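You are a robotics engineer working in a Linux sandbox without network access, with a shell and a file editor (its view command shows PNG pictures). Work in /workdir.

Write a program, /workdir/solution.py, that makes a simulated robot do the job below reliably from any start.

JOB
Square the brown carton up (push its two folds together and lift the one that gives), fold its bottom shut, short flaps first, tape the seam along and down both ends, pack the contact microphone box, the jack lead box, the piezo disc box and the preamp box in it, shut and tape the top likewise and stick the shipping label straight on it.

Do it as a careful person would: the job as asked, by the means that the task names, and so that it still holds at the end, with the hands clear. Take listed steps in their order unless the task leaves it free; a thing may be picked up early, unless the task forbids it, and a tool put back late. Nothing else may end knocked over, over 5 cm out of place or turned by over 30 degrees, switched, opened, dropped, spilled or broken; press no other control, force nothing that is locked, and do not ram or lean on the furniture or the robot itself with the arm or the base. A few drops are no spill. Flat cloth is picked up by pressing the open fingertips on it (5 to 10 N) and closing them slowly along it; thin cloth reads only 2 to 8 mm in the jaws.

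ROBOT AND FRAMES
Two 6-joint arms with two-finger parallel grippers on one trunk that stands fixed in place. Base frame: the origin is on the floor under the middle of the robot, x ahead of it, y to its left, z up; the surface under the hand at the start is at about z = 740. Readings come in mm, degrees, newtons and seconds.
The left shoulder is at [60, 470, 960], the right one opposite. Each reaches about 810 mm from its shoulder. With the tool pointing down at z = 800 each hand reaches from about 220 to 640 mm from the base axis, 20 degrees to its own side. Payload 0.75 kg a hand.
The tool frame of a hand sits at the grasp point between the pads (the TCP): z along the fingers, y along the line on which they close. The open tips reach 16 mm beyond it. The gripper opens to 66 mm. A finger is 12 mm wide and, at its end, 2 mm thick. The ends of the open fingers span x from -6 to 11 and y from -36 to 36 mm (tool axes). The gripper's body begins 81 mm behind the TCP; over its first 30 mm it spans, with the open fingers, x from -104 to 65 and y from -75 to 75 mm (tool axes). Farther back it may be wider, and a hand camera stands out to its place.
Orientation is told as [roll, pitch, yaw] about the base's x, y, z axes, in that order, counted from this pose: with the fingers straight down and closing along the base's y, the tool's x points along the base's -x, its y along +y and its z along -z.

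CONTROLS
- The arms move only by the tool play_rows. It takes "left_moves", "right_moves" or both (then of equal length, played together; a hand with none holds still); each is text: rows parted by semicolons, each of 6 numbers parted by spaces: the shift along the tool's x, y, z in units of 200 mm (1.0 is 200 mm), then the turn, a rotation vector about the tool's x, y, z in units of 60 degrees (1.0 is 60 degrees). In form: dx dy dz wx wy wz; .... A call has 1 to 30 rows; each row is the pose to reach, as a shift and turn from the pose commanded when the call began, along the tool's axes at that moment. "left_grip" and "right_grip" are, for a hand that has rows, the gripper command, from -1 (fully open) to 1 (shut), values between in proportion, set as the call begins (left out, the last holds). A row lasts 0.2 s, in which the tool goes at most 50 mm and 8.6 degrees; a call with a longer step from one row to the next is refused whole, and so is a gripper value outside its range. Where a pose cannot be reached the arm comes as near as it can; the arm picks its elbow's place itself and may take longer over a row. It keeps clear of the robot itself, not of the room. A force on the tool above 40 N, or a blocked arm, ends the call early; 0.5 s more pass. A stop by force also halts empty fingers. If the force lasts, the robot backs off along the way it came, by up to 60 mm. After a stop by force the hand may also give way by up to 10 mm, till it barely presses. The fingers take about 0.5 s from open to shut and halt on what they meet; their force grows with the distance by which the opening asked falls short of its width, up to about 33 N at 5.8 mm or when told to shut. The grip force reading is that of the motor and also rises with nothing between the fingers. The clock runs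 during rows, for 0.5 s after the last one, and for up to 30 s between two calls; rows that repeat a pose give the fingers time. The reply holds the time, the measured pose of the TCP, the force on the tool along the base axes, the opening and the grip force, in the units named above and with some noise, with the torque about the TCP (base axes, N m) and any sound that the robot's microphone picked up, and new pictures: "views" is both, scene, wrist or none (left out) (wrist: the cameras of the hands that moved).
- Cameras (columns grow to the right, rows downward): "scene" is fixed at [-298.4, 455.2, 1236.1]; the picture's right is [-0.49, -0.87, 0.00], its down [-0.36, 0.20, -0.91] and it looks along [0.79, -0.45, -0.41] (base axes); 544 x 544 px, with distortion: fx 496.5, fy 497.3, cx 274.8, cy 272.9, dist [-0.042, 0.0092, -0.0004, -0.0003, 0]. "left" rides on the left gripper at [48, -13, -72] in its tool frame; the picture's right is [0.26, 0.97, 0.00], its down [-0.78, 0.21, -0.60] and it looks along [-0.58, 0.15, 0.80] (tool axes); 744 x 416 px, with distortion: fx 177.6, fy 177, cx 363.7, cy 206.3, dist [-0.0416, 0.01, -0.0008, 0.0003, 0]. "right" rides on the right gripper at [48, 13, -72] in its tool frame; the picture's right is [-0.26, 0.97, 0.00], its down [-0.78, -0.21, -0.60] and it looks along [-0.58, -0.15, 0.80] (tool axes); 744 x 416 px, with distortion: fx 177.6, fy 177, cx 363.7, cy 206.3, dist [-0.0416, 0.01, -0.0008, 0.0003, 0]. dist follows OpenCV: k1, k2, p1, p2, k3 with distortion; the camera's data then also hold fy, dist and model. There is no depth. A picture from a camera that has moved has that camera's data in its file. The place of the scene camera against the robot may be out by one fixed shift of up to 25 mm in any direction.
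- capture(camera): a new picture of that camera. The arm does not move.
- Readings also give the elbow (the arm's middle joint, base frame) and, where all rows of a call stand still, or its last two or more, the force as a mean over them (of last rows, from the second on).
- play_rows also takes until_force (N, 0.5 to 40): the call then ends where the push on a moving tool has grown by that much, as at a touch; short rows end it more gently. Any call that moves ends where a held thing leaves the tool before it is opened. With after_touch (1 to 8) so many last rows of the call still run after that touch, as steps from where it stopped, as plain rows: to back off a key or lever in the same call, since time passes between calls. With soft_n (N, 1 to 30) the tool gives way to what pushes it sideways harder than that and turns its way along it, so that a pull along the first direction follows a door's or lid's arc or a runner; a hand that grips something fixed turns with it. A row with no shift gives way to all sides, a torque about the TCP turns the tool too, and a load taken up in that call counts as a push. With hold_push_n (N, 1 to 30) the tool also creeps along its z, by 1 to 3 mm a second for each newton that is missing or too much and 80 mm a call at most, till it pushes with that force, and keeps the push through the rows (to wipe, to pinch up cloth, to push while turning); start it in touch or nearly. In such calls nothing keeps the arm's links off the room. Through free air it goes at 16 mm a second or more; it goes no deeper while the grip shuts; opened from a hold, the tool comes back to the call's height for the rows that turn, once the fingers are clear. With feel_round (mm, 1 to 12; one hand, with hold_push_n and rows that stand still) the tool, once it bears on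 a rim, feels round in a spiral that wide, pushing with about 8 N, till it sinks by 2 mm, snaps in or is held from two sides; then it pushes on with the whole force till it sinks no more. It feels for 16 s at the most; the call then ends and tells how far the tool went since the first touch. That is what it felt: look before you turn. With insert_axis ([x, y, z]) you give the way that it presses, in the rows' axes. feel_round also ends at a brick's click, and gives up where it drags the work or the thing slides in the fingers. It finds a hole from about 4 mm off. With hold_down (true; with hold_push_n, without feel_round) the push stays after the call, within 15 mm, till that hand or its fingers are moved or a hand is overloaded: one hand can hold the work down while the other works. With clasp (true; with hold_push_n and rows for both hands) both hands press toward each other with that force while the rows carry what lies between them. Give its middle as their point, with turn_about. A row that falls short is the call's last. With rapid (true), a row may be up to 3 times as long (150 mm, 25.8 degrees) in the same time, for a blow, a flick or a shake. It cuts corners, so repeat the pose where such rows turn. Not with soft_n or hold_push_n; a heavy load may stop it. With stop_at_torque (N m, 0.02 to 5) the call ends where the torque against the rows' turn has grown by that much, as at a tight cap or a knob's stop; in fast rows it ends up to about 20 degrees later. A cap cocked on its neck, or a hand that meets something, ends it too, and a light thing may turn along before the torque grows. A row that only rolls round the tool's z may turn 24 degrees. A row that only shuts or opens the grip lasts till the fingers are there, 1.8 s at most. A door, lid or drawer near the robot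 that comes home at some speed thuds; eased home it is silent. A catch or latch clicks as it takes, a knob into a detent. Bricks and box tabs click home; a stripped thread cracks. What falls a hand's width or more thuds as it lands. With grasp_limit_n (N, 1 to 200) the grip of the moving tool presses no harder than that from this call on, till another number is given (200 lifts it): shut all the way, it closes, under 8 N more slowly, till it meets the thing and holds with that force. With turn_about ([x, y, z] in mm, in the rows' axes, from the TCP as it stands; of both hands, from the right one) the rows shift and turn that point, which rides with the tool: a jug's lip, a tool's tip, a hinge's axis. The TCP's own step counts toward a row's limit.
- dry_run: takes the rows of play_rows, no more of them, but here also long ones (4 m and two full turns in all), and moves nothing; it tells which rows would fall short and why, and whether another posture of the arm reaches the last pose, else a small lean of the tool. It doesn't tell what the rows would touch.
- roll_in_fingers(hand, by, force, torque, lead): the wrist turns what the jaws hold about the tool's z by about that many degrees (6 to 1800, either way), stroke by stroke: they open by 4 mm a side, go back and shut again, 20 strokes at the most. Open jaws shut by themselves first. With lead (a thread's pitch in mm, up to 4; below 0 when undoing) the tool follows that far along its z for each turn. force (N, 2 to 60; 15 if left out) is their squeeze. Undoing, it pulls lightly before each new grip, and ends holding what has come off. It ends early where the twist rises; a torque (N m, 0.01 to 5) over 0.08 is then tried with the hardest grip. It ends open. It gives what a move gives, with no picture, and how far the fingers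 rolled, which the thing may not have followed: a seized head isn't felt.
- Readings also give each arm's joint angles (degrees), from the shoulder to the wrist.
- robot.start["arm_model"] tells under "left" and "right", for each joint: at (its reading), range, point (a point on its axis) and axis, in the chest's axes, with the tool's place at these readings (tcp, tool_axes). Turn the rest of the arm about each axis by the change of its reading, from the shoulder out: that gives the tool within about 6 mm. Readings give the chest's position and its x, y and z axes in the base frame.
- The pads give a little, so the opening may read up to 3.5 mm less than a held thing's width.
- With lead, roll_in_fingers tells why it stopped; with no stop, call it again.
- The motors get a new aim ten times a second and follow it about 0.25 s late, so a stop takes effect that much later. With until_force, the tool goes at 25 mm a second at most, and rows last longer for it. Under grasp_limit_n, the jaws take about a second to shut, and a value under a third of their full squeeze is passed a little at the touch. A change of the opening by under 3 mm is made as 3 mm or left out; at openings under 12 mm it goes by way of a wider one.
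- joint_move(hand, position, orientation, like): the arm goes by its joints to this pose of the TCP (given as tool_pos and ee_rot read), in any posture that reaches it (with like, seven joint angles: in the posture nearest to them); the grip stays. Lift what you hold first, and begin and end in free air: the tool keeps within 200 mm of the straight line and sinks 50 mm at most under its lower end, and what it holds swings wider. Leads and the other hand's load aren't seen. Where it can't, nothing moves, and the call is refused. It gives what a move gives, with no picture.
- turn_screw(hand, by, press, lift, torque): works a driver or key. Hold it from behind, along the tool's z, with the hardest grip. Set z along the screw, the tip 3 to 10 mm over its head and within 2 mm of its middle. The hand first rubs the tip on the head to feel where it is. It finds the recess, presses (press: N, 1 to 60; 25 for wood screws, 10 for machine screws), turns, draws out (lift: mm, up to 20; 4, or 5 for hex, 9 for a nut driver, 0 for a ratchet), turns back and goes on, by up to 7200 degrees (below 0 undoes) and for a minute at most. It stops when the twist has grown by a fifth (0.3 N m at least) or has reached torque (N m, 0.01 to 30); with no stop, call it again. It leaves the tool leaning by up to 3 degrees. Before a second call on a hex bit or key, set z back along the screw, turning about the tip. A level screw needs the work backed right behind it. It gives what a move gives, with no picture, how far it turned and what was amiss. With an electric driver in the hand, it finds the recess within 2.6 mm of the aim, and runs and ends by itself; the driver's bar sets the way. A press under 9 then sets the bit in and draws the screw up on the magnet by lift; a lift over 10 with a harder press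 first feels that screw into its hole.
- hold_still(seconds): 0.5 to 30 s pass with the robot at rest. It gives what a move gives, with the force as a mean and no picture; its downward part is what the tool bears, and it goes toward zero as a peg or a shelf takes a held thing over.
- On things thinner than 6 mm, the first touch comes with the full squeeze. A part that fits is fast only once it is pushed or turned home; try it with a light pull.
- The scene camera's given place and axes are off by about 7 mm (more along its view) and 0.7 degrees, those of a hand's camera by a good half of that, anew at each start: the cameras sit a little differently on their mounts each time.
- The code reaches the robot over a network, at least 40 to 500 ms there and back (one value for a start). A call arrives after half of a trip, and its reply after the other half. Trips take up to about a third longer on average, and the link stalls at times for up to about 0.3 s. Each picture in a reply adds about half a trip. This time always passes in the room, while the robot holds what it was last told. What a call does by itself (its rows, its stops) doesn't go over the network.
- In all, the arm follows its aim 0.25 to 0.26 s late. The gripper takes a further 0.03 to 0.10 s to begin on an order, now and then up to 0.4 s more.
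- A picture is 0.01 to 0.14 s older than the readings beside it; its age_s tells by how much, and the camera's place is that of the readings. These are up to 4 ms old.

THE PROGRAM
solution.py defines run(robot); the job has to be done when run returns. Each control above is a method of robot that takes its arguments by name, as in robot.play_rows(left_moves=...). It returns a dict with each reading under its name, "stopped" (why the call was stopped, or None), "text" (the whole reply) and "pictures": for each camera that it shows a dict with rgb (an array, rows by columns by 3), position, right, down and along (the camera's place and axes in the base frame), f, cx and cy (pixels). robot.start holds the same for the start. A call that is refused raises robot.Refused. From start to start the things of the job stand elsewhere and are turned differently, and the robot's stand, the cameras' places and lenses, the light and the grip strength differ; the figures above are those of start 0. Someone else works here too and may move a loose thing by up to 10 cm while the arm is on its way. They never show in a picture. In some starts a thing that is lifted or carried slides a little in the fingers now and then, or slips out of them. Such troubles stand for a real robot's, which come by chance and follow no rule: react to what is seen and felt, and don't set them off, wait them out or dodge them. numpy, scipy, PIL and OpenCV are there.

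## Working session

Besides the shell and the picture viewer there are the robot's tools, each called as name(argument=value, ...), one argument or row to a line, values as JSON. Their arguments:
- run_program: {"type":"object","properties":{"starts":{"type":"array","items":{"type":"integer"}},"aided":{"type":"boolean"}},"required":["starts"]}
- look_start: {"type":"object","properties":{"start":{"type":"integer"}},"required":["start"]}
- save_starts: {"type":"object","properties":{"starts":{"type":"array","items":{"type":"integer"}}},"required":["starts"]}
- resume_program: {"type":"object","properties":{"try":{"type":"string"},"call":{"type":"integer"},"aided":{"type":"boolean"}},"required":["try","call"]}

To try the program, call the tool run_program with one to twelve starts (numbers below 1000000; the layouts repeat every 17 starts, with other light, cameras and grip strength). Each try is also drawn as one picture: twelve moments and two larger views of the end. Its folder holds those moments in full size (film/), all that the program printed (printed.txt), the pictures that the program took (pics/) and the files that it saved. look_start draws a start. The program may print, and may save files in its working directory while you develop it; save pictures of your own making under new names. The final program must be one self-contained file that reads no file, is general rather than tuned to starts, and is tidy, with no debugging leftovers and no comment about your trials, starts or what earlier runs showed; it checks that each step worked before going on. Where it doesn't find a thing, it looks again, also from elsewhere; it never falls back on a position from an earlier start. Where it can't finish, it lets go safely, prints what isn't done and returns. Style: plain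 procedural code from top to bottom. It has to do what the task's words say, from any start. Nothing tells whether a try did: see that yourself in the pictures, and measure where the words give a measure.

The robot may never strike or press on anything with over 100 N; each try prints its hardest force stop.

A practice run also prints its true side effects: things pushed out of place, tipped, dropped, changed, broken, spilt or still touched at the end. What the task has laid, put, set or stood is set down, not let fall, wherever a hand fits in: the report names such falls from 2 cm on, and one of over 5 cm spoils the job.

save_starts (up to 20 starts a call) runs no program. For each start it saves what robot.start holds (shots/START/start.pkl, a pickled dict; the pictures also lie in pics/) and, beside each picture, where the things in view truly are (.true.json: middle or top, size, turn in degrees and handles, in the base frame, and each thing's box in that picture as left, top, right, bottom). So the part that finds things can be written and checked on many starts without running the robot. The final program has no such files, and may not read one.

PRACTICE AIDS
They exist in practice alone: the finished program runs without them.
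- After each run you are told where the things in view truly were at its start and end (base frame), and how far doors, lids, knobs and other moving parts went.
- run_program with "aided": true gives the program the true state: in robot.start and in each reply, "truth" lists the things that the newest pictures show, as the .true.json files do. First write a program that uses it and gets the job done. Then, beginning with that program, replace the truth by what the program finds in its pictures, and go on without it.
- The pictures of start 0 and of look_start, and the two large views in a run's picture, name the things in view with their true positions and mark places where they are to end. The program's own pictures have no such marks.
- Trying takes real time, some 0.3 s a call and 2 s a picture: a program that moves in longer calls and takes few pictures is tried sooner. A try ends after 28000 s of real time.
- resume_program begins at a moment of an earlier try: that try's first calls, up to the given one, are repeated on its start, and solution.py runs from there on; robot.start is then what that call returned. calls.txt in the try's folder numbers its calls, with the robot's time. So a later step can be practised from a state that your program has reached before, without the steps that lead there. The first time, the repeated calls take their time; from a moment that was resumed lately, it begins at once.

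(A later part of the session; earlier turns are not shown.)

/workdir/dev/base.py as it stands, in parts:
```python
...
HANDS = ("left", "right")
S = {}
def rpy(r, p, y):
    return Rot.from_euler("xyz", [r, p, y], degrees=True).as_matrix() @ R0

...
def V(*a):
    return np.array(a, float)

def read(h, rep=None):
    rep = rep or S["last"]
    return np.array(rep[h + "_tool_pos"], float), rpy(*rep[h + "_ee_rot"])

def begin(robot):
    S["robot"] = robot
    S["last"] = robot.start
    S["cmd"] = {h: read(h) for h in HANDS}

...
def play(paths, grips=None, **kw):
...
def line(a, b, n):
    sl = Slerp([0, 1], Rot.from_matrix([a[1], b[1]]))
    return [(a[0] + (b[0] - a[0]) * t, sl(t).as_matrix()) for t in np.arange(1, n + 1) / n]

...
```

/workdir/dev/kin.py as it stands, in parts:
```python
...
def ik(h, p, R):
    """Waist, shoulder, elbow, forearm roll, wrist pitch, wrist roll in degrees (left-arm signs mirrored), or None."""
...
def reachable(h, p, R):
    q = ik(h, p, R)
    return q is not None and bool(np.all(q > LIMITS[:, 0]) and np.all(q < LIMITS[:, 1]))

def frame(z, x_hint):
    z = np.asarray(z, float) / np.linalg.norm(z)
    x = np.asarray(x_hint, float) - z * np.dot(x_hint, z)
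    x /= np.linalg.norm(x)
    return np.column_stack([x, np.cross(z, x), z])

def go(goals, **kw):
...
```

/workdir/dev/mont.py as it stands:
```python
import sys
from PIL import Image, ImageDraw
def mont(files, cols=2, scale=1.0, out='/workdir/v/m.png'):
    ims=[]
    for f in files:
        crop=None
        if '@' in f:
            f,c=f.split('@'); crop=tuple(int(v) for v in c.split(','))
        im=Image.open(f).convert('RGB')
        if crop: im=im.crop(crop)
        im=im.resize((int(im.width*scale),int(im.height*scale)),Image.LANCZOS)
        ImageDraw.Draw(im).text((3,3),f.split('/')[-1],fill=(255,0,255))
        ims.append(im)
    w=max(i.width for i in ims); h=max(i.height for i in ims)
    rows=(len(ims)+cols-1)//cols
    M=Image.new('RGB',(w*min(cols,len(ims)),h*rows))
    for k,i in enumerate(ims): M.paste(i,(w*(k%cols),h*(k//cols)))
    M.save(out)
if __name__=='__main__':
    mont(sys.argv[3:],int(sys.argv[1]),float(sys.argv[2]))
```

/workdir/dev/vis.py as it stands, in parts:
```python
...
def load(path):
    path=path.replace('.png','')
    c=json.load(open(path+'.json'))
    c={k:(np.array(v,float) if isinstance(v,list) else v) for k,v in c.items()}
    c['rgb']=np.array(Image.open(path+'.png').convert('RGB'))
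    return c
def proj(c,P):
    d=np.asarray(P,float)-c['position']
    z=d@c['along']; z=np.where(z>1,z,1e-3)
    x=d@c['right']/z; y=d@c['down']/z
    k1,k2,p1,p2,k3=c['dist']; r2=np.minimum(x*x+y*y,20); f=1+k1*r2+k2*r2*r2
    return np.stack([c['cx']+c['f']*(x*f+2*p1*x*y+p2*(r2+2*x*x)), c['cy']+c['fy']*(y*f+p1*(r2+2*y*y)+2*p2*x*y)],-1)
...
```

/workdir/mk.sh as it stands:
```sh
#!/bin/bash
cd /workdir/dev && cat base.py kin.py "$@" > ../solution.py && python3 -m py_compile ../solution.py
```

View /workdir/v/m.png

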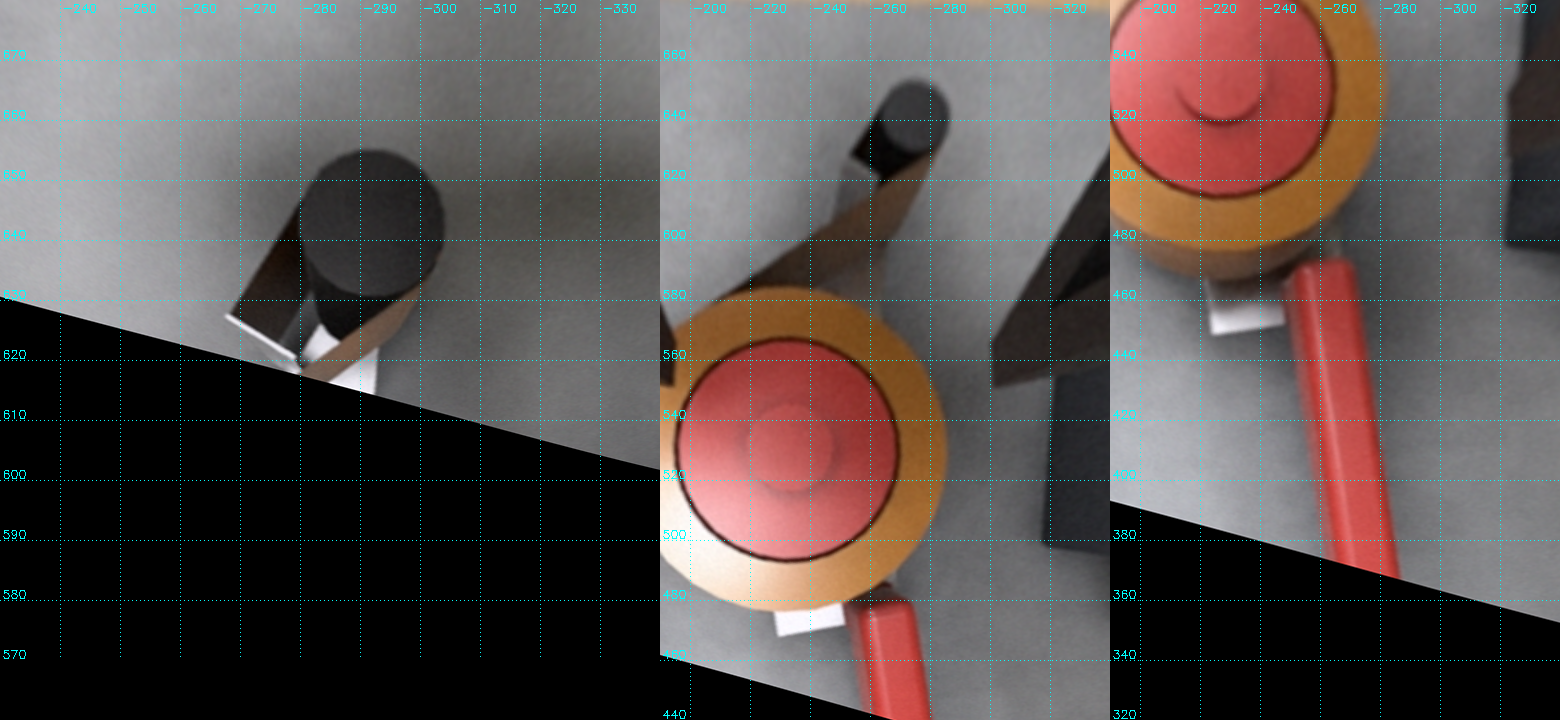

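```bash
cd /workdir && cat > dev/dbg.py <<'EOF'

def truth(rep=None, names=("carton",)):
    rep = rep or S["last"]
    out = []
    for t in rep.get("truth", []):
        if any(n in t["name"] for n in names) and "leaflet" not in t["name"] and "inside" not in t["name"]:
            n = t["name"].replace("brown carton ", "").replace(" flap", "")
            if "now" in t:
                out.append("%s=%.0f" % (n, t["now"]))
            else:
                out.append("%s %s yaw %s tilt %s" % (n, t.get("centre"), t.get("yaw"), t.get("tilt")))
    print("   truth:", "; ".join(sorted(out)))

def show(tag="", hands=HANDS):
    r = S["last"]
    s = "%s t=%.1f %s" % (tag, r["time_s"], r["stopped"] or "")
    for h in hands:
        p, R = read(h)
        c, Rc = S["cmd"][h]
        s += " | %s %s off %s F %s w %.1f" % (h[0], np.round(p).astype(int).tolist(), np.round(p - c).astype(int).tolist(), np.round(r[h + "_ft_force"]).astype(int).tolist(), r[h + "_grip_width"])
    print(s)

def snap(cam="scene", names=("carton",)):
    r = S["robot"].capture(camera=cam)
    truth(r, names)
    return r
EOF
sed -i 's/cat base.py kin.py/cat base.py kin.py dbg.py/' mk.sh
cat > dev/e3.py <<'EOF'
def run(robot):
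    begin(robot)
    X, YL = 425, 190
    RL = frame(V(0, -0.2, -1), V(0, 1, 0))
    RR = frame(V(0, 0.35, -1), V(0, -1, 0))
    go({"left": (V(X, YL + 14, 850), RL), "right": (V(X, YL - 360 - 22, 850), RR)}, grips={"left": 0.0, "right": 0.0}); show("above")
    go({"left": (V(X, YL + 14, 757), RL), "right": (V(X, YL - 360 - 22, 757), RR)}, mm=20, views="both"); show("down"); truth()
    go({"left": (V(X, YL + 2, 757), RL), "right": (V(X, YL - 360 + 2, 757), RR)}, mm=5, views="scene"); show("in"); truth()
    hy = YL - 210
    def at(a, r=150):
        a = np.radians(a)
        Rr = frame(V(0, 0.35 + 0.6 * a, -1), V(0, -1, 0))
        return (V(X, hy - r * np.cos(a) + 10, 745 + r * np.sin(a)) - 14 * Rr[:, 2], Rr)
    for a0, a1 in [(0, 20), (20, 50), (50, 90)]:
        play({"right": [at(a) for a in np.linspace(a0, a1, 9)[1:]]}, views="scene"); show("a%d" % a1); truth()
    p, R = S["cmd"]["right"]
    go({"right": (p + V(0, -80, 40), R)}, views="scene"); show("off"); truth()
    robot.hold_still(seconds=5); snap()
EOF
./mk.sh e3.py
```

```text
(no output)
```

run_program(
  starts=[3],
  aided=true,
)

```text
start 3: the program ran to its end; ended at 23 s after 9 calls; force stops 1, the hardest at 40 N; side effects: none; picture: runs/005_start3/film.png
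truly, at the start (base frame, mm): brown carton middle [425.0, 85.0, 742.0], turned -90.0 degrees; contact microphone box middle [596.0, 409.0, 767.0], turned -77.0 degrees; brown carton inside top [382.0, 85.0, 818.0], turned -90.0 degrees; jack lead box middle [487.0, 449.0, 765.0], turned -171.0 degrees; piezo disc box middle [566.0, 288.0, 763.0], turned -48.0 degrees; preamp box middle [464.0, 299.0, 766.0], turned 98.0 degrees; shipping label middle [448.0, -424.0, 815.0], turned -102.0 degrees; brown carton back bottom flap middle [338.0, -65.0, 751.0], turned to 0.0 degrees (shut 90.0, open 0.0); brown carton back wall middle [425.0, -65.0, 751.0], turned to 178.0 degrees (shut 90.0, open 0.0); brown carton front bottom flap middle [338.0, 85.0, 742.0], turned to 0.0 degrees (shut 90.0, open 0.0); brown carton left bottom flap middle [342.0, 115.0, 748.0], turned to 0.0 degrees (shut 90.0, open 0.0); brown carton left wall middle [425.0, 115.0, 748.0], turned to 2.0 degrees (shut 90.0, open 0.0); brown carton back top flap middle [511.0, -65.0, 751.0], turned to 0.0 degrees (shut 90.0, open 0.0); brown carton front top flap middle [511.0, 85.0, 742.0], turned to 0.0 degrees (shut 90.0, open 0.0); brown carton left top flap middle [507.0, 115.0, 748.0], turned to 0.0 degrees (shut 90.0, open 0.0); order board middle [464.0, 355.0, 744.0], turned -84.0 degrees
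truly, at the end (base frame, mm): brown carton middle [425.0, 85.0, 742.0], turned -90.0 degrees; contact microphone box middle [596.0, 409.0, 767.0], turned -77.0 degrees; brown carton inside top [382.0, 85.0, 818.0], turned -90.0 degrees; jack lead box middle [487.0, 449.0, 765.0], turned -171.0 degrees; piezo disc box middle [566.0, 288.0, 763.0], turned -48.0 degrees; preamp box middle [464.0, 299.0, 766.0], turned 98.0 degrees; shipping label middle [448.0, -424.0, 815.0], turned -102.0 degrees; brown carton left wall middle [425.0, 115.0, 748.0], turned to 2.0 degrees (shut 90.0, open 0.0); brown carton left top flap middle [507.0, 115.0, 748.0], turned to 0.0 degrees (shut 90.0, open 0.0); brown carton left bottom flap middle [342.0, 115.0, 748.0], turned to 0.0 degrees (shut 90.0, open 0.0); brown carton front top flap middle [511.0, 85.0, 742.0], turned to 0.0 degrees (shut 90.0, open 0.0); brown carton front bottom flap middle [338.0, 85.0, 742.0], turned to 0.0 degrees (shut 90.0, open 0.0); order board middle [464.0, 355.0, 744.0], turned -84.0 degrees; brown carton back wall middle [425.0, -65.0, 751.0], turned to 178.0 degrees (shut 90.0, open 0.0); brown carton back bottom flap middle [338.0, -65.0, 751.0], turned to 0.0 degrees (shut 90.0, open 0.0); brown carton back top flap middle [511.0, -65.0, 751.0], turned to 0.0 degrees (shut 90.0, open 0.0)
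truly, parts that move: brown carton back bottom flap turns from 90 (shut) to 0 (open) degrees: 0 at the start, 0 to 0 on the way, 0 at the end; brown carton back wall turns from 90 (shut) to 0 (open) degrees: 178 at the start, 178 to 178 on the way, 178 at the end; brown carton front bottom flap turns from 90 (shut) to 0 (open) degrees: 0 at the start, 0 to 0 on the way, 0 at the end; brown carton left bottom flap turns from 90 (shut) to 0 (open) degrees: 0 at the start, 0 to 0 on the way, 0 at the end; brown carton left wall turns from 90 (shut) to 0 (open) degrees: 2 at the start, 2 to 2 on the way, 2 at the end; brown carton back top flap turns from 90 (shut) to 0 (open) degrees: 0 at the start, 0 to 0 on the way, 0 at the end; brown carton front top flap turns from 90 (shut) to 0 (open) degrees: 0 at the start, 0 to 0 on the way, 0 at the end; brown carton left top flap turns from 90 (shut) to 0 (open) degrees: 0 at the start, 0 to 0 on the way, 0 at the end
ed pose is now the measured one ['stops so far: 1, the hardest at 40 N', 'stopped in row 5 (right hand): the force on the tool passed its limit at 40 N (the readings are from after the stop); the commanded pose is now the measured one']
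down t=5.3 stopped in row 5 (right hand): the force on the tool passed its limit at 40 N (the readings are from after the stop); the commanded pose is now the measured one | l [428, 203, 761] off [4, -1, 4] F [-1, 0, -1] w 33.1 | r [424, -176, 771] off [-1, 16, 14] F [0, 0, -6] w 33.1
   truth: back top=0; back wall=178; brown carton [425.0, 85.0, 742.0] yaw -90.0 tilt 0; left bottom=0; left top=0; left wall=2; right bottom=-0; right top=-0; right wall=2
NOTE None ['stops so far: 1, the hardest at 40 N']
in t=7.5  | l [430, 192, 766] off [5, 0, 9] F [-7, 4, 3] w 33.1 | r [429, -151, 786] off [4, 17, 29] F [-6, -4, 2] w 33.1
   truth: back bottom=0; back top=0; back wall=178; brown carton [425.0, 85.0, 742.0] yaw -90.0 tilt 0; left bottom=0; left top=0; left wall=2; right bottom=-0; right top=-0; right wall=2
a20 t=10.1  | l [431, 192, 766] off [6, 0, 9] F [-5, 4, 2] w 33.1 | r [426, -140, 828] off [1, 17, 20] F [8, 5, -5] w 33.1
   truth: back top=0; back wall=178; brown carton [425.0, 85.0, 742.0] yaw -90.0 tilt 0; front top=0; left bottom=0; left top=0; left wall=2; right bottom=-0; right top=-0; right wall=2
a50 t=12.7  | l [431, 192, 766] off [6, 0, 9] F [-5, 3, 2] w 33.1 | r [421, -106, 886] off [-4, 10, 16] F [1, 1, -6] w 33.1
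   truth: back bottom=0; back wall=178; brown carton [425.0, 85.0, 742.0] yaw -90.0 tilt 0; front bottom=0; front top=0; left bottom=0; left top=0; left wall=2; right bottom=-0; right wall=2
a90 t=15.2  | l [431, 192, 765] off [6, 0, 8] F [-5, 3, 1] w 33.1 | r [417, -13, 936] off [-8, 8, 33] F [-6, -6, 2] w 33.1
   truth: back bottom=0; back wall=178; brown carton [425.0, 85.0, 742.0] yaw -90.0 tilt 0; front bottom=0; front top=0; left bottom=0; left top=0; left wall=2; right wall=2
NOTE None ['stops so far: 1, the hardest at 40 N']
off t=16.8  | l [431, 192, 765] off [6, 0, 8] F [-3, 2, 2] w 33.1 | r [422, -88, 967] off [-4, 13, 23] F [8, 6, -2] w 33.1
   truth: back bottom=0; back wall=178; brown carton [425.0, 85.0, 742.0] yaw -90.0 tilt 0; front bottom=0; front top=0; left bottom=0; left top=0; left wall=2; right wall=2
   truth: back bottom=0; back wall=178; brown carton [425.0, 85.0, 742.0] yaw -90.0 tilt 0; front bottom=0; front top=0; left bottom=0; left top=0; left wall=2; right wall=2
```

View /workdir/runs/005_start3/film.png

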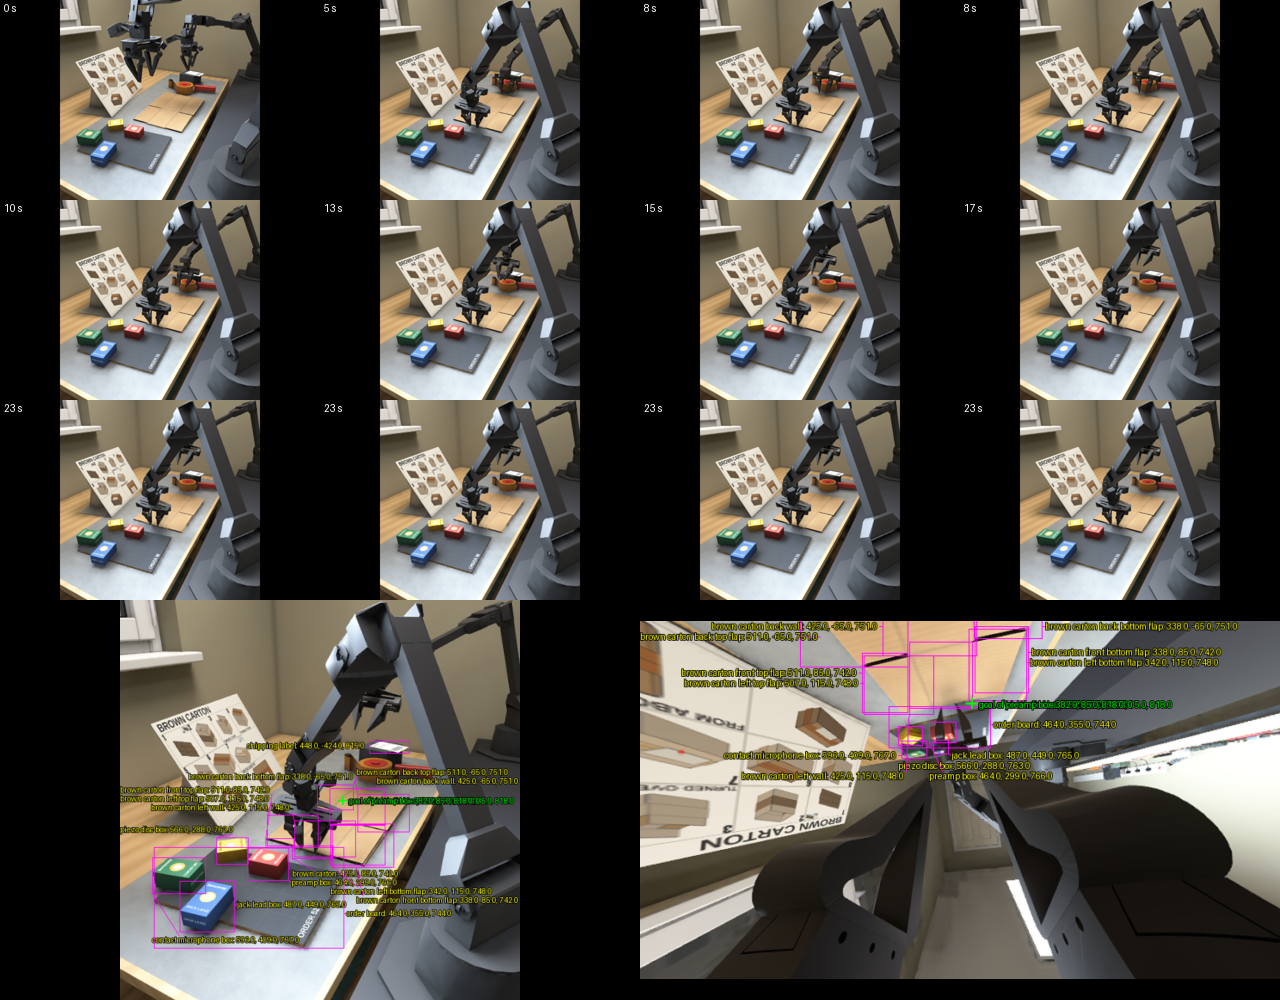

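```bash
cd /workdir/runs/005_start3; head -3 printed.txt; ls pics/*.png; python3 -c "
from PIL import Image
print(Image.open('film/03_4s.png').size if 0 else [ (f,Image.open('film/'+f).size) for f in __import__('os').listdir('film')][:2])"; cd pics; f=($(ls *_right.png)); g=($(ls *_left.png)); python3 ../../../dev/mont.py 2 1 ${f[1]} ${g[1]}
```

```text
above t=3.1  | l [424, 207, 850] off [-1, 3, 0] F [-6, 4, 2] w 33.1 | r [427, -189, 855] off [2, 3, 5] F [2, 1, 3] w 33.1
NOTE stopped in row 5 (right hand): the force on the tool passed its limit at 40 N (the readings are from after the stop); the commanded pose is now the measured one ['stops so far: 1, the hardest at 40 N', 'stopped in row 5 (right hand): the force on the tool passed its limit at 40 N (the readings are from after the stop); the commanded pose is now the measured one']
down t=5.3 stopped in row 5 (right hand): the force on the tool passed its limit at 40 N (the readings are from after the stop); the commanded pose is now the measured one | l [428, 203, 761] off [4, -1, 4] F [-1, 0, -1] w 33.1 | r [424, -176, 771] off [-1, 16, 14] F [0, 0, -6] w 33.1
pics/000_left.png
pics/000_right.png
pics/000_scene.png
pics/002_left.png
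pics/002_right.png
pics/002_scene.png
pics/003_scene.png
pics/004_scene.png
pics/005_scene.png
pics/006_scene.png
pics/007_scene.png
pics/010_scene.png
[('11_23s.png', (640, 400)), ('04_10s.png', (640, 400))]
```

View /workdir/v/m.png

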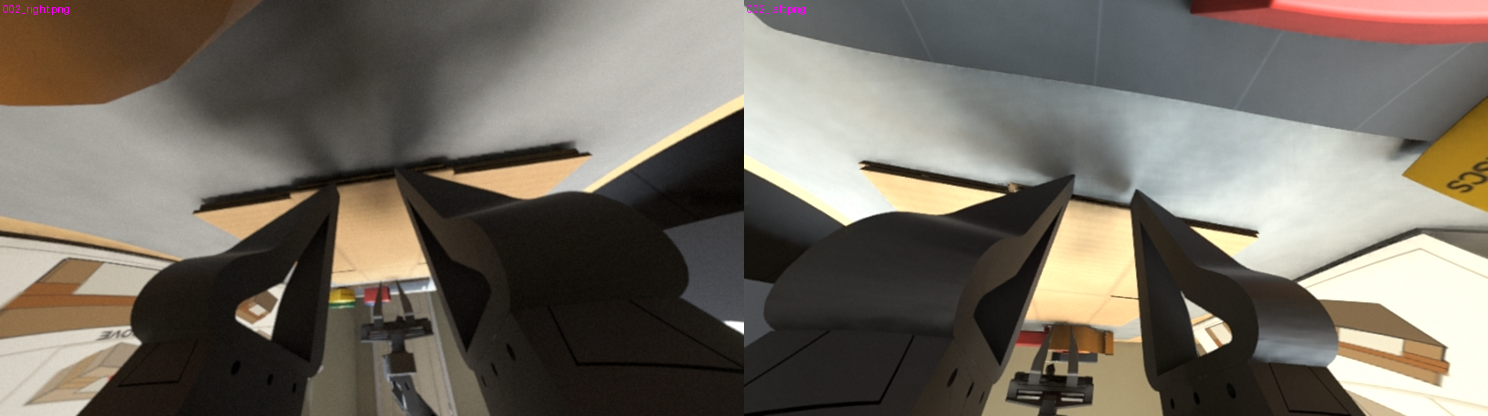

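```bash
cd /workdir && cat > dev/e4.py <<'EOF'
def run(robot):
    import pickle
    begin(robot)
    rng = np.random.default_rng(5)
    log = []
    def keep(rep):
        d = {k: v for k, v in rep.items() if k != "pictures"}
        d["pictures"] = rep["pictures"]
        d["cmd"] = dict(S["cmd"])
        log.append(d)
    keep(robot.start)
    for i in range(22):
        goals = {}
        for h in HANDS:
            s = 1 if h == "left" else -1
            while True:
                p = V(rng.uniform(300, 580), s * rng.uniform(110, 380), rng.uniform(880, 1050))
                R = rpy(-s * rng.uniform(-10, 50), rng.uniform(-40, 15), 0) @ Rot.from_euler("z", s * rng.uniform(-20, 110), degrees=True).as_matrix()
                if all(reachable(h, *g) and abs(ik(h, *g)[4]) > 15 for g in line(S["cmd"][h], (p, R), 10)):
                    break
            goals[h] = (p, R)
        keep(go(goals, views="wrist"))
    pickle.dump(log, open("log.pkl", "wb"))
EOF
./mk.sh e4.py
```

```text
(no output)
```

run_program(
  starts=[2,3],
  aided=true,
)

```text
start 2: the program ran to its end; ended at 59 s after 22 calls; force stops 0; side effects: none; picture: runs/006_start2/film.png
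truly, at the start (base frame, mm): contact microphone box middle [626.0, 345.0, 767.0], turned 122.0 degrees; brown carton inside top [432.0, 85.0, 818.0], turned -90.0 degrees; jack lead box middle [378.0, 418.0, 765.0], turned 158.0 degrees; piezo disc box middle [503.0, 290.0, 763.0], turned -22.0 degrees; preamp box middle [370.0, 242.0, 762.0], turned 78.0 degrees; shipping label middle [504.0, -426.0, 815.0], turned -98.0 degrees; brown carton back bottom flap middle [388.0, -65.0, 751.0], turned to 0.0 degrees (shut 90.0, open 0.0); brown carton front bottom flap middle [388.0, 85.0, 742.0], turned to 0.0 degrees (shut 90.0, open 0.0); brown carton left bottom flap middle [392.0, 115.0, 748.0], turned to 0.0 degrees (shut 90.0, open 0.0); order board middle [503.0, 354.0, 744.0], turned -93.0 degrees; brown carton back wall middle [475.0, -65.0, 751.0], turned to 178.0 degrees (shut 90.0, open 0.0); brown carton left wall middle [475.0, 115.0, 748.0], turned to 2.0 degrees (shut 90.0, open 0.0); brown carton left top flap middle [557.0, 115.0, 748.0], turned to 0.0 degrees (shut 90.0, open 0.0); brown carton back top flap middle [561.0, -65.0, 751.0], turned to 0.0 degrees (shut 90.0, open 0.0); brown carton front top flap middle [561.0, 85.0, 742.0], turned to 0.0 degrees (shut 90.0, open 0.0); red tape gun middle [498.0, -258.0, 769.0], turned 6.0 degrees
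truly, at the end (base frame, mm): brown carton middle [475.0, 85.0, 742.0], turned -90.0 degrees; contact microphone box middle [626.0, 345.0, 767.0], turned 122.0 degrees; brown carton inside top [432.0, 85.0, 818.0], turned -90.0 degrees; jack lead box middle [378.0, 418.0, 765.0], turned 158.0 degrees; piezo disc box middle [503.0, 290.0, 763.0], turned -22.0 degrees; preamp box middle [370.0, 242.0, 762.0], turned 78.0 degrees; shipping label middle [504.0, -426.0, 815.0], turned -98.0 degrees; brown carton left bottom flap middle [392.0, 115.0, 748.0], turned to 0.0 degrees (shut 90.0, open 0.0); brown carton left wall middle [475.0, 115.0, 748.0], turned to 2.0 degrees (shut 90.0, open 0.0); brown carton front bottom flap middle [388.0, 85.0, 742.0], turned to 0.0 degrees (shut 90.0, open 0.0); order board middle [503.0, 354.0, 744.0], turned -93.0 degrees; brown carton left top flap middle [557.0, 115.0, 748.0], turned to 0.0 degrees (shut 90.0, open 0.0); brown carton front top flap middle [561.0, 85.0, 742.0], turned to 0.0 degrees (shut 90.0, open 0.0); brown carton right bottom flap middle [392.0, -95.0, 744.0], turned to -0.0 degrees (shut 90.0, open 0.0); brown carton back bottom flap middle [388.0, -65.0, 751.0], turned to 0.0 degrees (shut 90.0, open 0.0); red tape gun middle [498.0, -258.0, 769.0], turned 6.0 degrees
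truly, parts that move: brown carton back bottom flap turns from 90 (shut) to 0 (open) degrees: 0 at the start, 0 to 0 on the way, 0 at the end; brown carton front bottom flap turns from 90 (shut) to 0 (open) degrees: 0 at the start, 0 to 0 on the way, 0 at the end; brown carton left bottom flap turns from 90 (shut) to 0 (open) degrees: 0 at the start, 0 to 0 on the way, 0 at the end; brown carton back wall turns from 90 (shut) to 0 (open) degrees: 178 at the start, 178 to 178 on the way, 178 at the end; brown carton left wall turns from 90 (shut) to 0 (open) degrees: 2 at the start, 2 to 2 on the way, 2 at the end; brown carton left top flap turns from 90 (shut) to 0 (open) degrees: 0 at the start, 0 to 0 on the way, 0 at the end; brown carton back top flap turns from 90 (shut) to 0 (open) degrees: 0 at the start, 0 to 0 on the way, 0 at the end; brown carton front top flap turns from 90 (shut) to 0 (open) degrees: 0 at the start, 0 to 0 on the way, 0 at the end

start 3: the program ran to its end; ended at 68 s after 22 calls; force stops 0; side effects: none; picture: runs/006_start3/film.png
truly, at the start (base frame, mm): brown carton middle [425.0, 85.0, 742.0], turned -90.0 degrees; contact microphone box middle [596.0, 409.0, 767.0], turned -77.0 degrees; brown carton inside top [382.0, 85.0, 818.0], turned -90.0 degrees; jack lead box middle [487.0, 449.0, 765.0], turned -171.0 degrees; piezo disc box middle [566.0, 288.0, 763.0], turned -48.0 degrees; preamp box middle [464.0, 299.0, 766.0], turned 98.0 degrees; shipping label middle [448.0, -424.0, 815.0], turned -102.0 degrees; brown carton back bottom flap middle [338.0, -65.0, 751.0], turned to 0.0 degrees (shut 90.0, open 0.0); brown carton back wall middle [425.0, -65.0, 751.0], turned to 178.0 degrees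 (shut 90.0, open 0.0); brown carton front bottom flap middle [338.0, 85.0, 742.0], turned to 0.0 degrees (shut 90.0, open 0.0); brown carton left bottom flap middle [342.0, 115.0, 748.0], turned to 0.0 degrees (shut 90.0, open 0.0); brown carton left wall middle [425.0, 115.0, 748.0], turned to 2.0 degrees (shut 90.0, open 0.0); brown carton back top flap middle [511.0, -65.0, 751.0], turned to 0.0 degrees (shut 90.0, open 0.0); brown carton front top flap middle [511.0, 85.0, 742.0], turned to 0.0 degrees (shut 90.0, open 0.0); brown carton left top flap middle [507.0, 115.0, 748.0], turned to 0.0 degrees (shut 90.0, open 0.0); order board middle [464.0, 355.0, 744.0], turned -84.0 degrees
truly, at the end (base frame, mm): brown carton middle [425.0, 85.0, 742.0], turned -90.0 degrees; contact microphone box middle [596.0, 409.0, 767.0], turned -77.0 degrees; brown carton inside top [382.0, 85.0, 818.0], turned -90.0 degrees; jack lead box middle [487.0, 449.0, 765.0], turned -171.0 degrees; piezo disc box middle [566.0, 288.0, 763.0], turned -48.0 degrees; preamp box middle [464.0, 299.0, 766.0], turned 98.0 degrees; shipping label middle [448.0, -424.0, 815.0], turned -102.0 degrees; brown carton left wall middle [425.0, 115.0, 748.0], turned to 2.0 degrees (shut 90.0, open 0.0); brown carton left bottom flap middle [342.0, 115.0, 748.0], turned to 0.0 degrees (shut 90.0, open 0.0); brown carton left top flap middle [507.0, 115.0, 748.0], turned to 0.0 degrees (shut 90.0, open 0.0); order board middle [464.0, 355.0, 744.0], turned -84.0 degrees; brown carton front bottom flap middle [338.0, 85.0, 742.0], turned to 0.0 degrees (shut 90.0, open 0.0); brown carton front top flap middle [511.0, 85.0, 742.0], turned to 0.0 degrees (shut 90.0, open 0.0); red tape gun middle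 [417.0, -259.0, 769.0], turned 11.0 degrees; brown carton right bottom flap middle [342.0, -95.0, 744.0], turned to -0.0 degrees (shut 90.0, open 0.0); brown carton back bottom flap middle [338.0, -65.0, 751.0], turned to 0.0 degrees (shut 90.0, open 0.0)
truly, parts that move: brown carton back bottom flap turns from 90 (shut) to 0 (open) degrees: 0 at the start, 0 to 0 on the way, 0 at the end; brown carton back wall turns from 90 (shut) to 0 (open) degrees: 178 at the start, 178 to 178 on the way, 178 at the end; brown carton front bottom flap turns from 90 (shut) to 0 (open) degrees: 0 at the start, 0 to 0 on the way, 0 at the end; brown carton left bottom flap turns from 90 (shut) to 0 (open) degrees: 0 at the start, 0 to 0 on the way, 0 at the end; brown carton left wall turns from 90 (shut) to 0 (open) degrees: 2 at the start, 2 to 2 on the way, 2 at the end; brown carton back top flap turns from 90 (shut) to 0 (open) degrees: 0 at the start, 0 to 0 on the way, 0 at the end; brown carton front top flap turns from 90 (shut) to 0 (open) degrees: 0 at the start, 0 to 0 on the way, 0 at the end; brown carton left top flap turns from 90 (shut) to 0 (open) degrees: 0 at the start, 0 to 0 on the way, 0 at the end
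```

```bash
cd /workdir/dev; ls ../runs/006_start2/pics | head -12; cat > a1.py <<'EOF'
from lib import *
from vis import *
import pickle
np.set_printoptions(precision=1,suppress=True,linewidth=200)
log=pickle.load(open('../runs/006_start2/log.pkl','rb'))
d=log[3]
print([ (t['name'],t.get('box'),t.get('camera')) for t in d['truth']][:30])
for h in HANDS:
    print(h)
    for i,d in enumerate(log[1:14],1):
        q=np.array(d[h+'_joint angles'])[[0,1,3,4,5,6]]
        q0=np.array(log[i-1][h+'_joint angles'])[[0,1,3,4,5,6]]
        qc=ik(h,*d['cmd'][h]); qm=ik(h,*read(h,d))
        print(np.sign(q-q0).astype(int), (qm-qc), read(h,d)[0]-d['cmd'][h][0], d[h+'_ft_force'])
EOF
python3 a1.py
```

```text
000_left.json
000_left.png
000_right.json
000_right.png
000_scene.json
000_scene.png
001_left.json
001_left.png
001_right.json
001_right.png
002_left.json
002_left.png
[('brown carton', None, None), ('contact microphone box', None, None), ('brown carton inside', None, None), ('jack lead box', None, None), ('piezo disc box', None, None), ('preamp box', None, None), ('shipping label', None, None), ('order board', None, None), ('brown carton back wall', None, None), ('brown carton back top flap', None, None), ('red tape gun', None, None), ('brown carton back bottom flap', None, None), ('brown carton front top flap', None, None), ('brown carton left wall', None, None), ('brown carton left top flap', None, None), ('brown carton front bottom flap', None, None)]
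left
[-1  1  1 -1 -1 -1] [ 0.1 -0.3 -0.4  0.5  0.7 -0.3] [-0.5 -1.6  3.9] [0.5, 0.4, 2.1]
[-1 -1  1  1  1 -1] [-0.   0.8  0.4  0.2 -0.1  0. ] [ 0.1 -0.2 -6.6] [0.5, -0.3, -3.7]
[ 1  1 -1 -1  1  1] [-0.  -0.3  0.5  0.  -0.2 -0.3] [-1.7  0.2 -0.1] [-8.1, 0.3, 0.3]
[ 1  1 -1 -1 -1 -1] [ 0.   0.3 -0.3 -0.3  0.6  0.5] [-0.9 -0.  -1.7] [3.9, -1.3, 1.9]
[-1 -1  1  1  1 -1] [ 0.5  0.1 -0.3  0.7 -0.2  0.1] [ 2.5 -2.2  1.6] [5.4, 0.3, -3.5]
[ 1  1 -1 -1 -1  1] [-0.1 -0.5  0.5  0.4  0.3  0.1] [-2.8  0.7  0.9] [-5.2, 2.1, 0.6]
[-1 -1 -1 -1  1  1] [-0.1 -0.3  0.4 -0.  -0.1 -0.7] [-1.2  0.9 -0.2] [-7.4, 0.3, -0.5]
[ 1  1 -1 -1  1  1] [-0.3 -0.4  0.6  0.4 -0.6 -0.2] [-0.   1.  -0.2] [-9.6, 0.1, -3.4]
[ 1  1  1 -1 -1  1] [-0.  -0.5  0.3  0.6  0.4 -0.3] [-2.5  1.6  1.5] [-3.3, 2.7, 1.5]
[-1  1 -1  1  1 -1] [ 0.1 -0.4  0.6  0.  -0.3  0.1] [-1.4 -0.2 -0. ] [-10.4, 5.0, -3.3]
[ 1 -1  1 -1 -1  1] [-0.1  1.3 -0.8 -0.2  0.6  0.1] [ 1.5  0.  -5.9] [6.0, -7.7, -1.6]
[-1 -1  1  1 -1 -1] [ 0.3  0.4 -0.2  0.  -0.5 -0.1] [ 1.4 -0.8 -1.7] [5.1, -1.5, -1.3]
[ 1 -1  1  1 -1  1] [-0.2  0.4 -0.1  1.2  0.4 -1.8] [ 0.7 -1.  -0.2] [5.9, -2.1, 1.2]
right
[-1 -1  1  1 -1 -1] [-0.  -0.6 -0.   0.2  0.1  0.1] [0.8 0.5 5.7] [0.9, 0.5, 2.9]
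[ 1  1 -1 -1  1  1] [-0.3 -0.9  2.1  1.  -1.4 -0.3] [-0.6  0.  -1.8] [-11.6, -8.8, -2.7]
[ 1 -1  1 -1 -1 -1] [-0.3  1.2 -0.2  0.8  0.4  0.2] [  0.3  -0.9 -11.1] [8.1, 7.6, -0.6]
[-1 -1  1  1  1  0] [-0.4  0.4  0.2  1.  -0.5 -0.9] [ 1.2  1.  -3.2] [5.3, 5.2, 0.2]
[-1  1 -1 -1  1 -1] [-0.4 -0.6  1.3  1.2 -0.6 -0.6] [-4.3  0.3 -2.2] [-6.9, -1.4, -2.0]
[ 1  1 -1 -1 -1  1] [-0.2 -0.9  1.2  0.9  0.  -0.2] [-5.4 -2.2 -0.6] [-6.9, -4.8, -0.9]
[-1  1 -1  1 -1 -1] [-0.1 -0.2 -0.3  0.   0.5  0.1] [-0.3 -0.   3.7] [1.0, -0.7, 2.9]
[ 1 -1  1 -1 -1  1] [-0.3  0.5 -0.1  1.5 -0.3 -1.5] [ 1.1  1.9 -1.5] [6.4, 4.0, -2.4]
[-1 -1 -1  1  1 -1] [-0.8  0.6  1.4  1.2 -0.6 -1.2] [ -2.   -1.6 -10. ] [1.3, -0.1, -4.6]
[ 1  1 -1 -1 -1  1] [-0.3 -0.8  0.7  1.2 -0.6 -0.8] [-3.2 -1.2 -0. ] [-4.0, -4.7, -1.7]
[-1  1 -1  1  1 -1] [-0.3 -0.6  0.9  0.8 -0.3 -0.2] [-2.4 -1.3  0.7] [-6.6, -2.4, -0.6]
[-1 -1 -1 -1 -1  1] [-0.3 -0.6  1.   1.4 -0.3 -1. ] [-4.1  0.3 -0.5] [-5.7, -2.3, -1.8]
[-1  0 -1  1  1 -1] [-0.3 -0.7  1.5  0.8 -0.7 -0.6] [-3.9 -1.6 -2. ] [-5.7, -1.8, -2.6]
```

```bash
cd /workdir/dev; cat > a2.py <<'EOF'
from lib import *
from vis import *
import pickle, sys
from scipy import ndimage
np.set_printoptions(precision=1,suppress=True,linewidth=200)
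def rect(c,sx,sy,yaw,z):
    a=np.radians(yaw); u=V(np.cos(a),np.sin(a),0); v=V(-np.sin(a),np.cos(a),0); c=V(c[0],c[1],z)
    P=[c+u*sx/2*i+v*sy/2*j for i,j in[(-1,-1),(1,-1),(1,1),(-1,1)]]
    return [(P[i],P[(i+1)%4]) for i in range(4)]
def model(T,dx,dy):
    E=[]
    E+=rect((520+dx,0+dy),460,1180,0,740)
    X,Y=T['brown carton']['centre'][:2]
    yl,yr=Y+105,Y-255
    E+=[(V(X-122,yl-2,749),V(X+122,yl-2,749)),(V(X-122,yr+2,752),V(X+122,yr+2,752)),(V(X-124,yr+2,752),V(X-124,yr+207,752)),(V(X+124,yr+2,752),V(X+124,yr+207,752)),(V(X+120,yl-2,749),V(X+120,yl-147,750))]
    t=T['order board']; E+=rect(t['centre'],200,300,t['yaw'],749)
    t=T['shipping label']; E+=rect(t['centre'],114,76,t['yaw']+90,815)
    for n in ['contact microphone box','jack lead box','piezo disc box','preamp box']:
        t=T[n]
        if t['tilt']==0: E+=rect(t['centre'],t['size'][0],t['size'][1],t['yaw'],t['foot_top_z'][1])
    return E
def moved(c,x):
    R=Rot.from_rotvec(x[:3],degrees=True).as_matrix(); d=dict(c)
    for k in('right','down','along'): d[k]=R@c[k]
    d['position']=c['position']+x[3:6]; return d
def samples(E,step=8):
    P=[];D=[]
    for a,b in E:
        n=max(3,int(np.linalg.norm(b-a)/step)); t=(np.arange(n)+.5)/n
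        P.append(a+t[:,None]*(b-a)); D.append(np.tile((b-a)/np.linalg.norm(b-a),(n,1)))
    return np.vstack(P),np.vstack(D)
def feat(rgb):
    L=np.log(rgb.astype(np.float32)+12); m=L.mean(2,keepdims=True)
    return np.concatenate([m*.8,(L-m)*2],2)
def fit(c,E,mask):
    P,D=samples(E); F=feat(c['rgb']); H,W=F.shape[:2]
    def vis(cc):
        uv=proj(cc,P); ok=((P-cc['position'])@cc['along']>30)&(uv[:,0]>3)&(uv[:,0]<W-4)&(uv[:,1]>3)&(uv[:,1]<H-4)
        ok[ok]&=~mask[uv[ok,1].astype(int),uv[ok,0].astype(int)]
        t=proj(cc,P+D)-uv; l=np.linalg.norm(t,axis=1)+1e-9; t/=l[:,None]
        return uv,np.c_[-t[:,1],t[:,0]],ok,np.minimum(l,.8)
    G=cv2.GaussianBlur(F,(0,0),2.0); gx=cv2.Sobel(G,-1,1,0)/8; gy=cv2.Sobel(G,-1,0,1)/8
    def score(x):
        uv,n,ok,l=vis(moved(c,x)); i,j=uv[ok,1].round().astype(int),uv[ok,0].round().astype(int)
        g=np.linalg.norm(gx[i,j]*n[ok,:1]+gy[i,j]*n[ok,1:],axis=1)-np.linalg.norm(gx[i,j]*n[ok,1:]-gy[i,j]*n[ok,:1],axis=1)
        return (np.clip(g,-.03,.06)*l[ok]).sum()
    rng=np.random.default_rng(0); mu=np.zeros(6); sd=V(3,3,3,7,7,5); pop=None
    for it in range(12):
        X=mu+rng.normal(size=(500 if it<3 else 150,6))*sd if pop is None else pop[rng.integers(0,len(pop),200)]+rng.normal(size=(200,6))*sd
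        if pop is not None: X=np.vstack([X,pop])
        s=np.array([score(x) for x in X]); pop=X[np.argsort(-s)[:12]]; sd=sd*.72
    x=pop[0]; G=cv2.GaussianBlur(F,(0,0),.7)
    for w in(5,3,2,2):
        uv,n,ok,l=vis(moved(c,x)); t=np.arange(-w,w+.01,.25)
        Q=(uv[ok,None]+n[ok,None]*t[None,:,None]).astype(np.float32)
        d=(n[ok,None]*.75).astype(np.float32)
        g=np.linalg.norm(cv2.remap(G,Q+d,None,1)-cv2.remap(G,Q-d,None,1),axis=2)
        k=g.argmax(1); good=(g.max(1)>.06)&(k>0)&(k<len(t)-1)
        tgt=Q[np.arange(len(k)),k][good]; nn=n[ok][good]; PP=P[ok][good]
        r=least_squares(lambda x:np.r_[((proj(moved(c,x),PP)-tgt)*nn).sum(1),x[:3]/30,x[3:]/60],x,loss='cauchy',f_scale=.5); x=r.x
    cov=np.linalg.inv(r.jac.T@r.jac)
    return x,np.sqrt(np.diag(cov)),np.median(np.abs(r.fun)),good.sum(),good.mean(),(PP,tgt,nn,r.fun[:-6])
if __name__=='__main__':
  out={}
  for run,dx in[('006_start2',0),('006_start3',-50)]:
    log=pickle.load(open('../runs/%s/log.pkl'%run,'rb'))
    T={}
    for d in log:
        for t in d['truth']: T[t['name']]=t
    E=model(T,dx,0)
    for h in HANDS:
        mask=np.median([d['pictures'][h]['rgb'].mean(2) for d in log],0)<60
        mask=ndimage.binary_dilation(ndimage.binary_opening(mask,iterations=2),iterations=7)
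        for i,d in enumerate(log):
            c=d['pictures'][h]
            x,sd,res,n,fr,obs=fit(c,E,mask)
            out[run,h,i]=(x,sd,res,n,fr,obs)
            cc=moved(c,x); p,R=read(h,d); Rr=Rot.from_rotvec(x[:3],degrees=True).as_matrix()
            tcp=cc['position']+Rr@(p-c['position'])-p
            if run[-1]=='2' and i<16: print(h[0],i,np.array(d[h+'_joint angles'])[[0,1,3,4,5,6]].round().astype(int),'rot',x[:3],'tcp',tcp,'sd',sd[3:].max().round(1),round(res,2),n,round(fr,2))
            im=c['rgb'].copy()
            for u in proj(cc,samples(E)[0]): cv2.circle(im,tuple(int(v) for v in np.clip(u,-99,999).round()),1,(255,0,255),-1)
            Image.fromarray(im).save('../v/f_%s_%s_%d.png'%(run,h,i))
  pickle.dump(out,open('../v/fit.pkl','wb'))
EOF
time python3 a2.py; cd ../v; python3 ../dev/mont.py 2 1 f_006_start2_left_3.png f_006_start2_right_3.png f_006_start3_left_6.png f_006_start3_right_8.png
```

```text
l 0 [30  0 90  0 90 30] rot [-3.9 -1.1  1. ] tcp [-9.9 -4.7 -7.3] sd 1.4 0.43 387 0.78
l 1 [ 19   6 108  -9  29  -7] rot [-3.5 -1.3  2.5] tcp [-10.6  -0.4   1. ] sd 0.9 0.24 244 0.83
l 2 [ -6  -5 113  47  68 -73] rot [-3.2 -2.   3. ] tcp [-6.2  0.7  7.6] sd 1.4 0.27 470 0.83
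l 3 [-2 26 92 45 76  2] rot [-2.7 -1.6  3.1] tcp [ 4.5  1.1 11.4] sd 0.9 0.31 386 0.79
l 4 [ 22  26  90  36  44 -88] rot [-3.6 -0.7  3. ] tcp [-6.3  2.3  5.7] sd 0.9 0.23 231 0.71
l 5 [  -6  -11  151   65   48 -166] rot [-2.5 -0.8  3.9] tcp [ 6.3  4.2 -1.9] sd 0.8 0.28 446 0.8
l 6 [ 23  11 115  51  19 -99] rot [-3.4 -0.8  3.3] tcp [-5.7  7.4 -0.1] sd 1.3 0.26 198 0.65
l 7 [  3  10 106  48  80 -80] rot [-3.3 -0.9  3.3] tcp [0.9 1.  6.6] sd 0.9 0.26 426 0.84
l 8 [  9  23  65  13 105   8] rot [-3.8 -3.3  1.2] tcp [-16.1  -3.9  -0.5] sd 1.5 0.25 397 0.71
l 9 [ 41  26  83 -40  52  58] rot [-4.2 -0.1  0.8] tcp [-7.5  7.1 -6.8] sd 2.0 0.28 199 0.77
l 10 [ 26  31  55  10  81 -51] rot [-4.  -1.7  1.2] tcp [-20.    0.9   5. ] sd 1.5 0.24 270 0.74
l 11 [ 47  18 102  -4  55 -46] rot [-3.2  1.   3.2] tcp [-8.8 -0.3  0.1] sd 1.2 0.47 303 0.73
l 12 [   9   -3  132   66   38 -144] rot [-3.5  0.1  3.4] tcp [ 4.   7.  -1.9] sd 1.1 0.39 292 0.71
l 13 [  29  -22  149   84   19 -113] rot [-3.1  0.6  3.5] tcp [2.7 5.  0.1] sd 1.0 0.29 404 0.8
l 14 [  30    8  106   27   29 -106] rot [-3.9 -0.   2.7] tcp [-6.2  6.  -2. ] sd 1.7 0.22 243 0.73
l 15 [51  4 92 -2 83 39] rot [-4.2  1.2  1.2] tcp [-3.2  2.  -0.3] sd 1.1 0.26 405 0.77
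r 0 [ 64  37  35   0 109  63] rot [-0.  -3.  -4.9] tcp [  6.4 -26.4  -0.1] sd 1.9 0.26 289 0.69
r 1 [ 29  22 108  72  43 -37] rot [-1.7  2.4  0.9] tcp [ -8.4   2.2 -12.9] sd 1.0 0.27 337 0.77
r 2 [ 35  48  31  11 103  49] rot [-6.4  1.9 -4.1] tcp [ 3.  -5.7 -1.1] sd 1.6 0.32 201 0.8
r 3 [41 24 82 -7 43 19] rot [-2.4  0.  -3.8] tcp [-1.4  1.1  3.1] sd 1.1 0.24 257 0.84
r 4 [ 37  -3 106  12  56  19] rot [-4.1  1.4 -3.3] tcp [-1.  -3.8  7.9] sd 1.3 0.5 303 0.67
r 5 [ 14   3 104   6  73 -55] rot [-3.7 -0.1 -3.1] tcp [ 3.5 -4.3 -6.3] sd 1.0 0.43 350 0.7
r 6 [ 35  14  81  -9  69 -46] rot [-2.2 -2.6 -4. ] tcp [-3.   5.  -3.8] sd 1.6 0.26 360 0.76
r 7 [ 24  22  81  40  51 -54] rot [-2.7  1.9 -1.3] tcp [-6.7  7.5 -6.5] sd 1.7 0.32 363 0.78
r 8 [ 31  -4 126  19  42  23] rot [-2.7  1.4 -1.6] tcp [ 5.4 -0.9 -7.2] sd 0.9 0.26 310 0.74
r 9 [  8 -12 114  19  63 -67] rot [-2.3  1.3 -2.4] tcp [  0.8  -3.  -11.3] sd 1.2 0.3 375 0.77
r 10 [ 38  -2 113 -39  51  63] rot [ 2.5 -3.3  0.2] tcp [ 2.9 -0.5  3.4] sd 2.3 0.42 143 0.66
r 11 [ 24   9 106  35  59 -93] rot [-3.1  0.9 -1.4] tcp [ -6.2   6.8 -12.1] sd 1.2 0.27 350 0.8
r 12 [ 21   3 106   6  57  31] rot [-2.5  1.6 -2.2] tcp [ -2.7 -10.5   9.3] sd 2.5 0.26 153 0.61
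r 13 [ 20   3 101  20  62 -33] rot [-3.1  0.4 -2.6] tcp [ -3.2  -3.5 -10.4] sd 1.3 0.24 278 0.77
r 14 [  7   9 110  25  36   0] rot [0.9 1.7 0.4] tcp [-4.9 -4.7 -5.6] sd 1.6 0.39 134 0.69
r 15 [ 46  -4 111  10  52   2] rot [-2.7 -0.2 -2.7] tcp [ 8.8 -5.4 -8.4] sd 1.1 0.25 304 0.75
real	1m29.092s
user	1m27.706s
sys	0m1.181s
```

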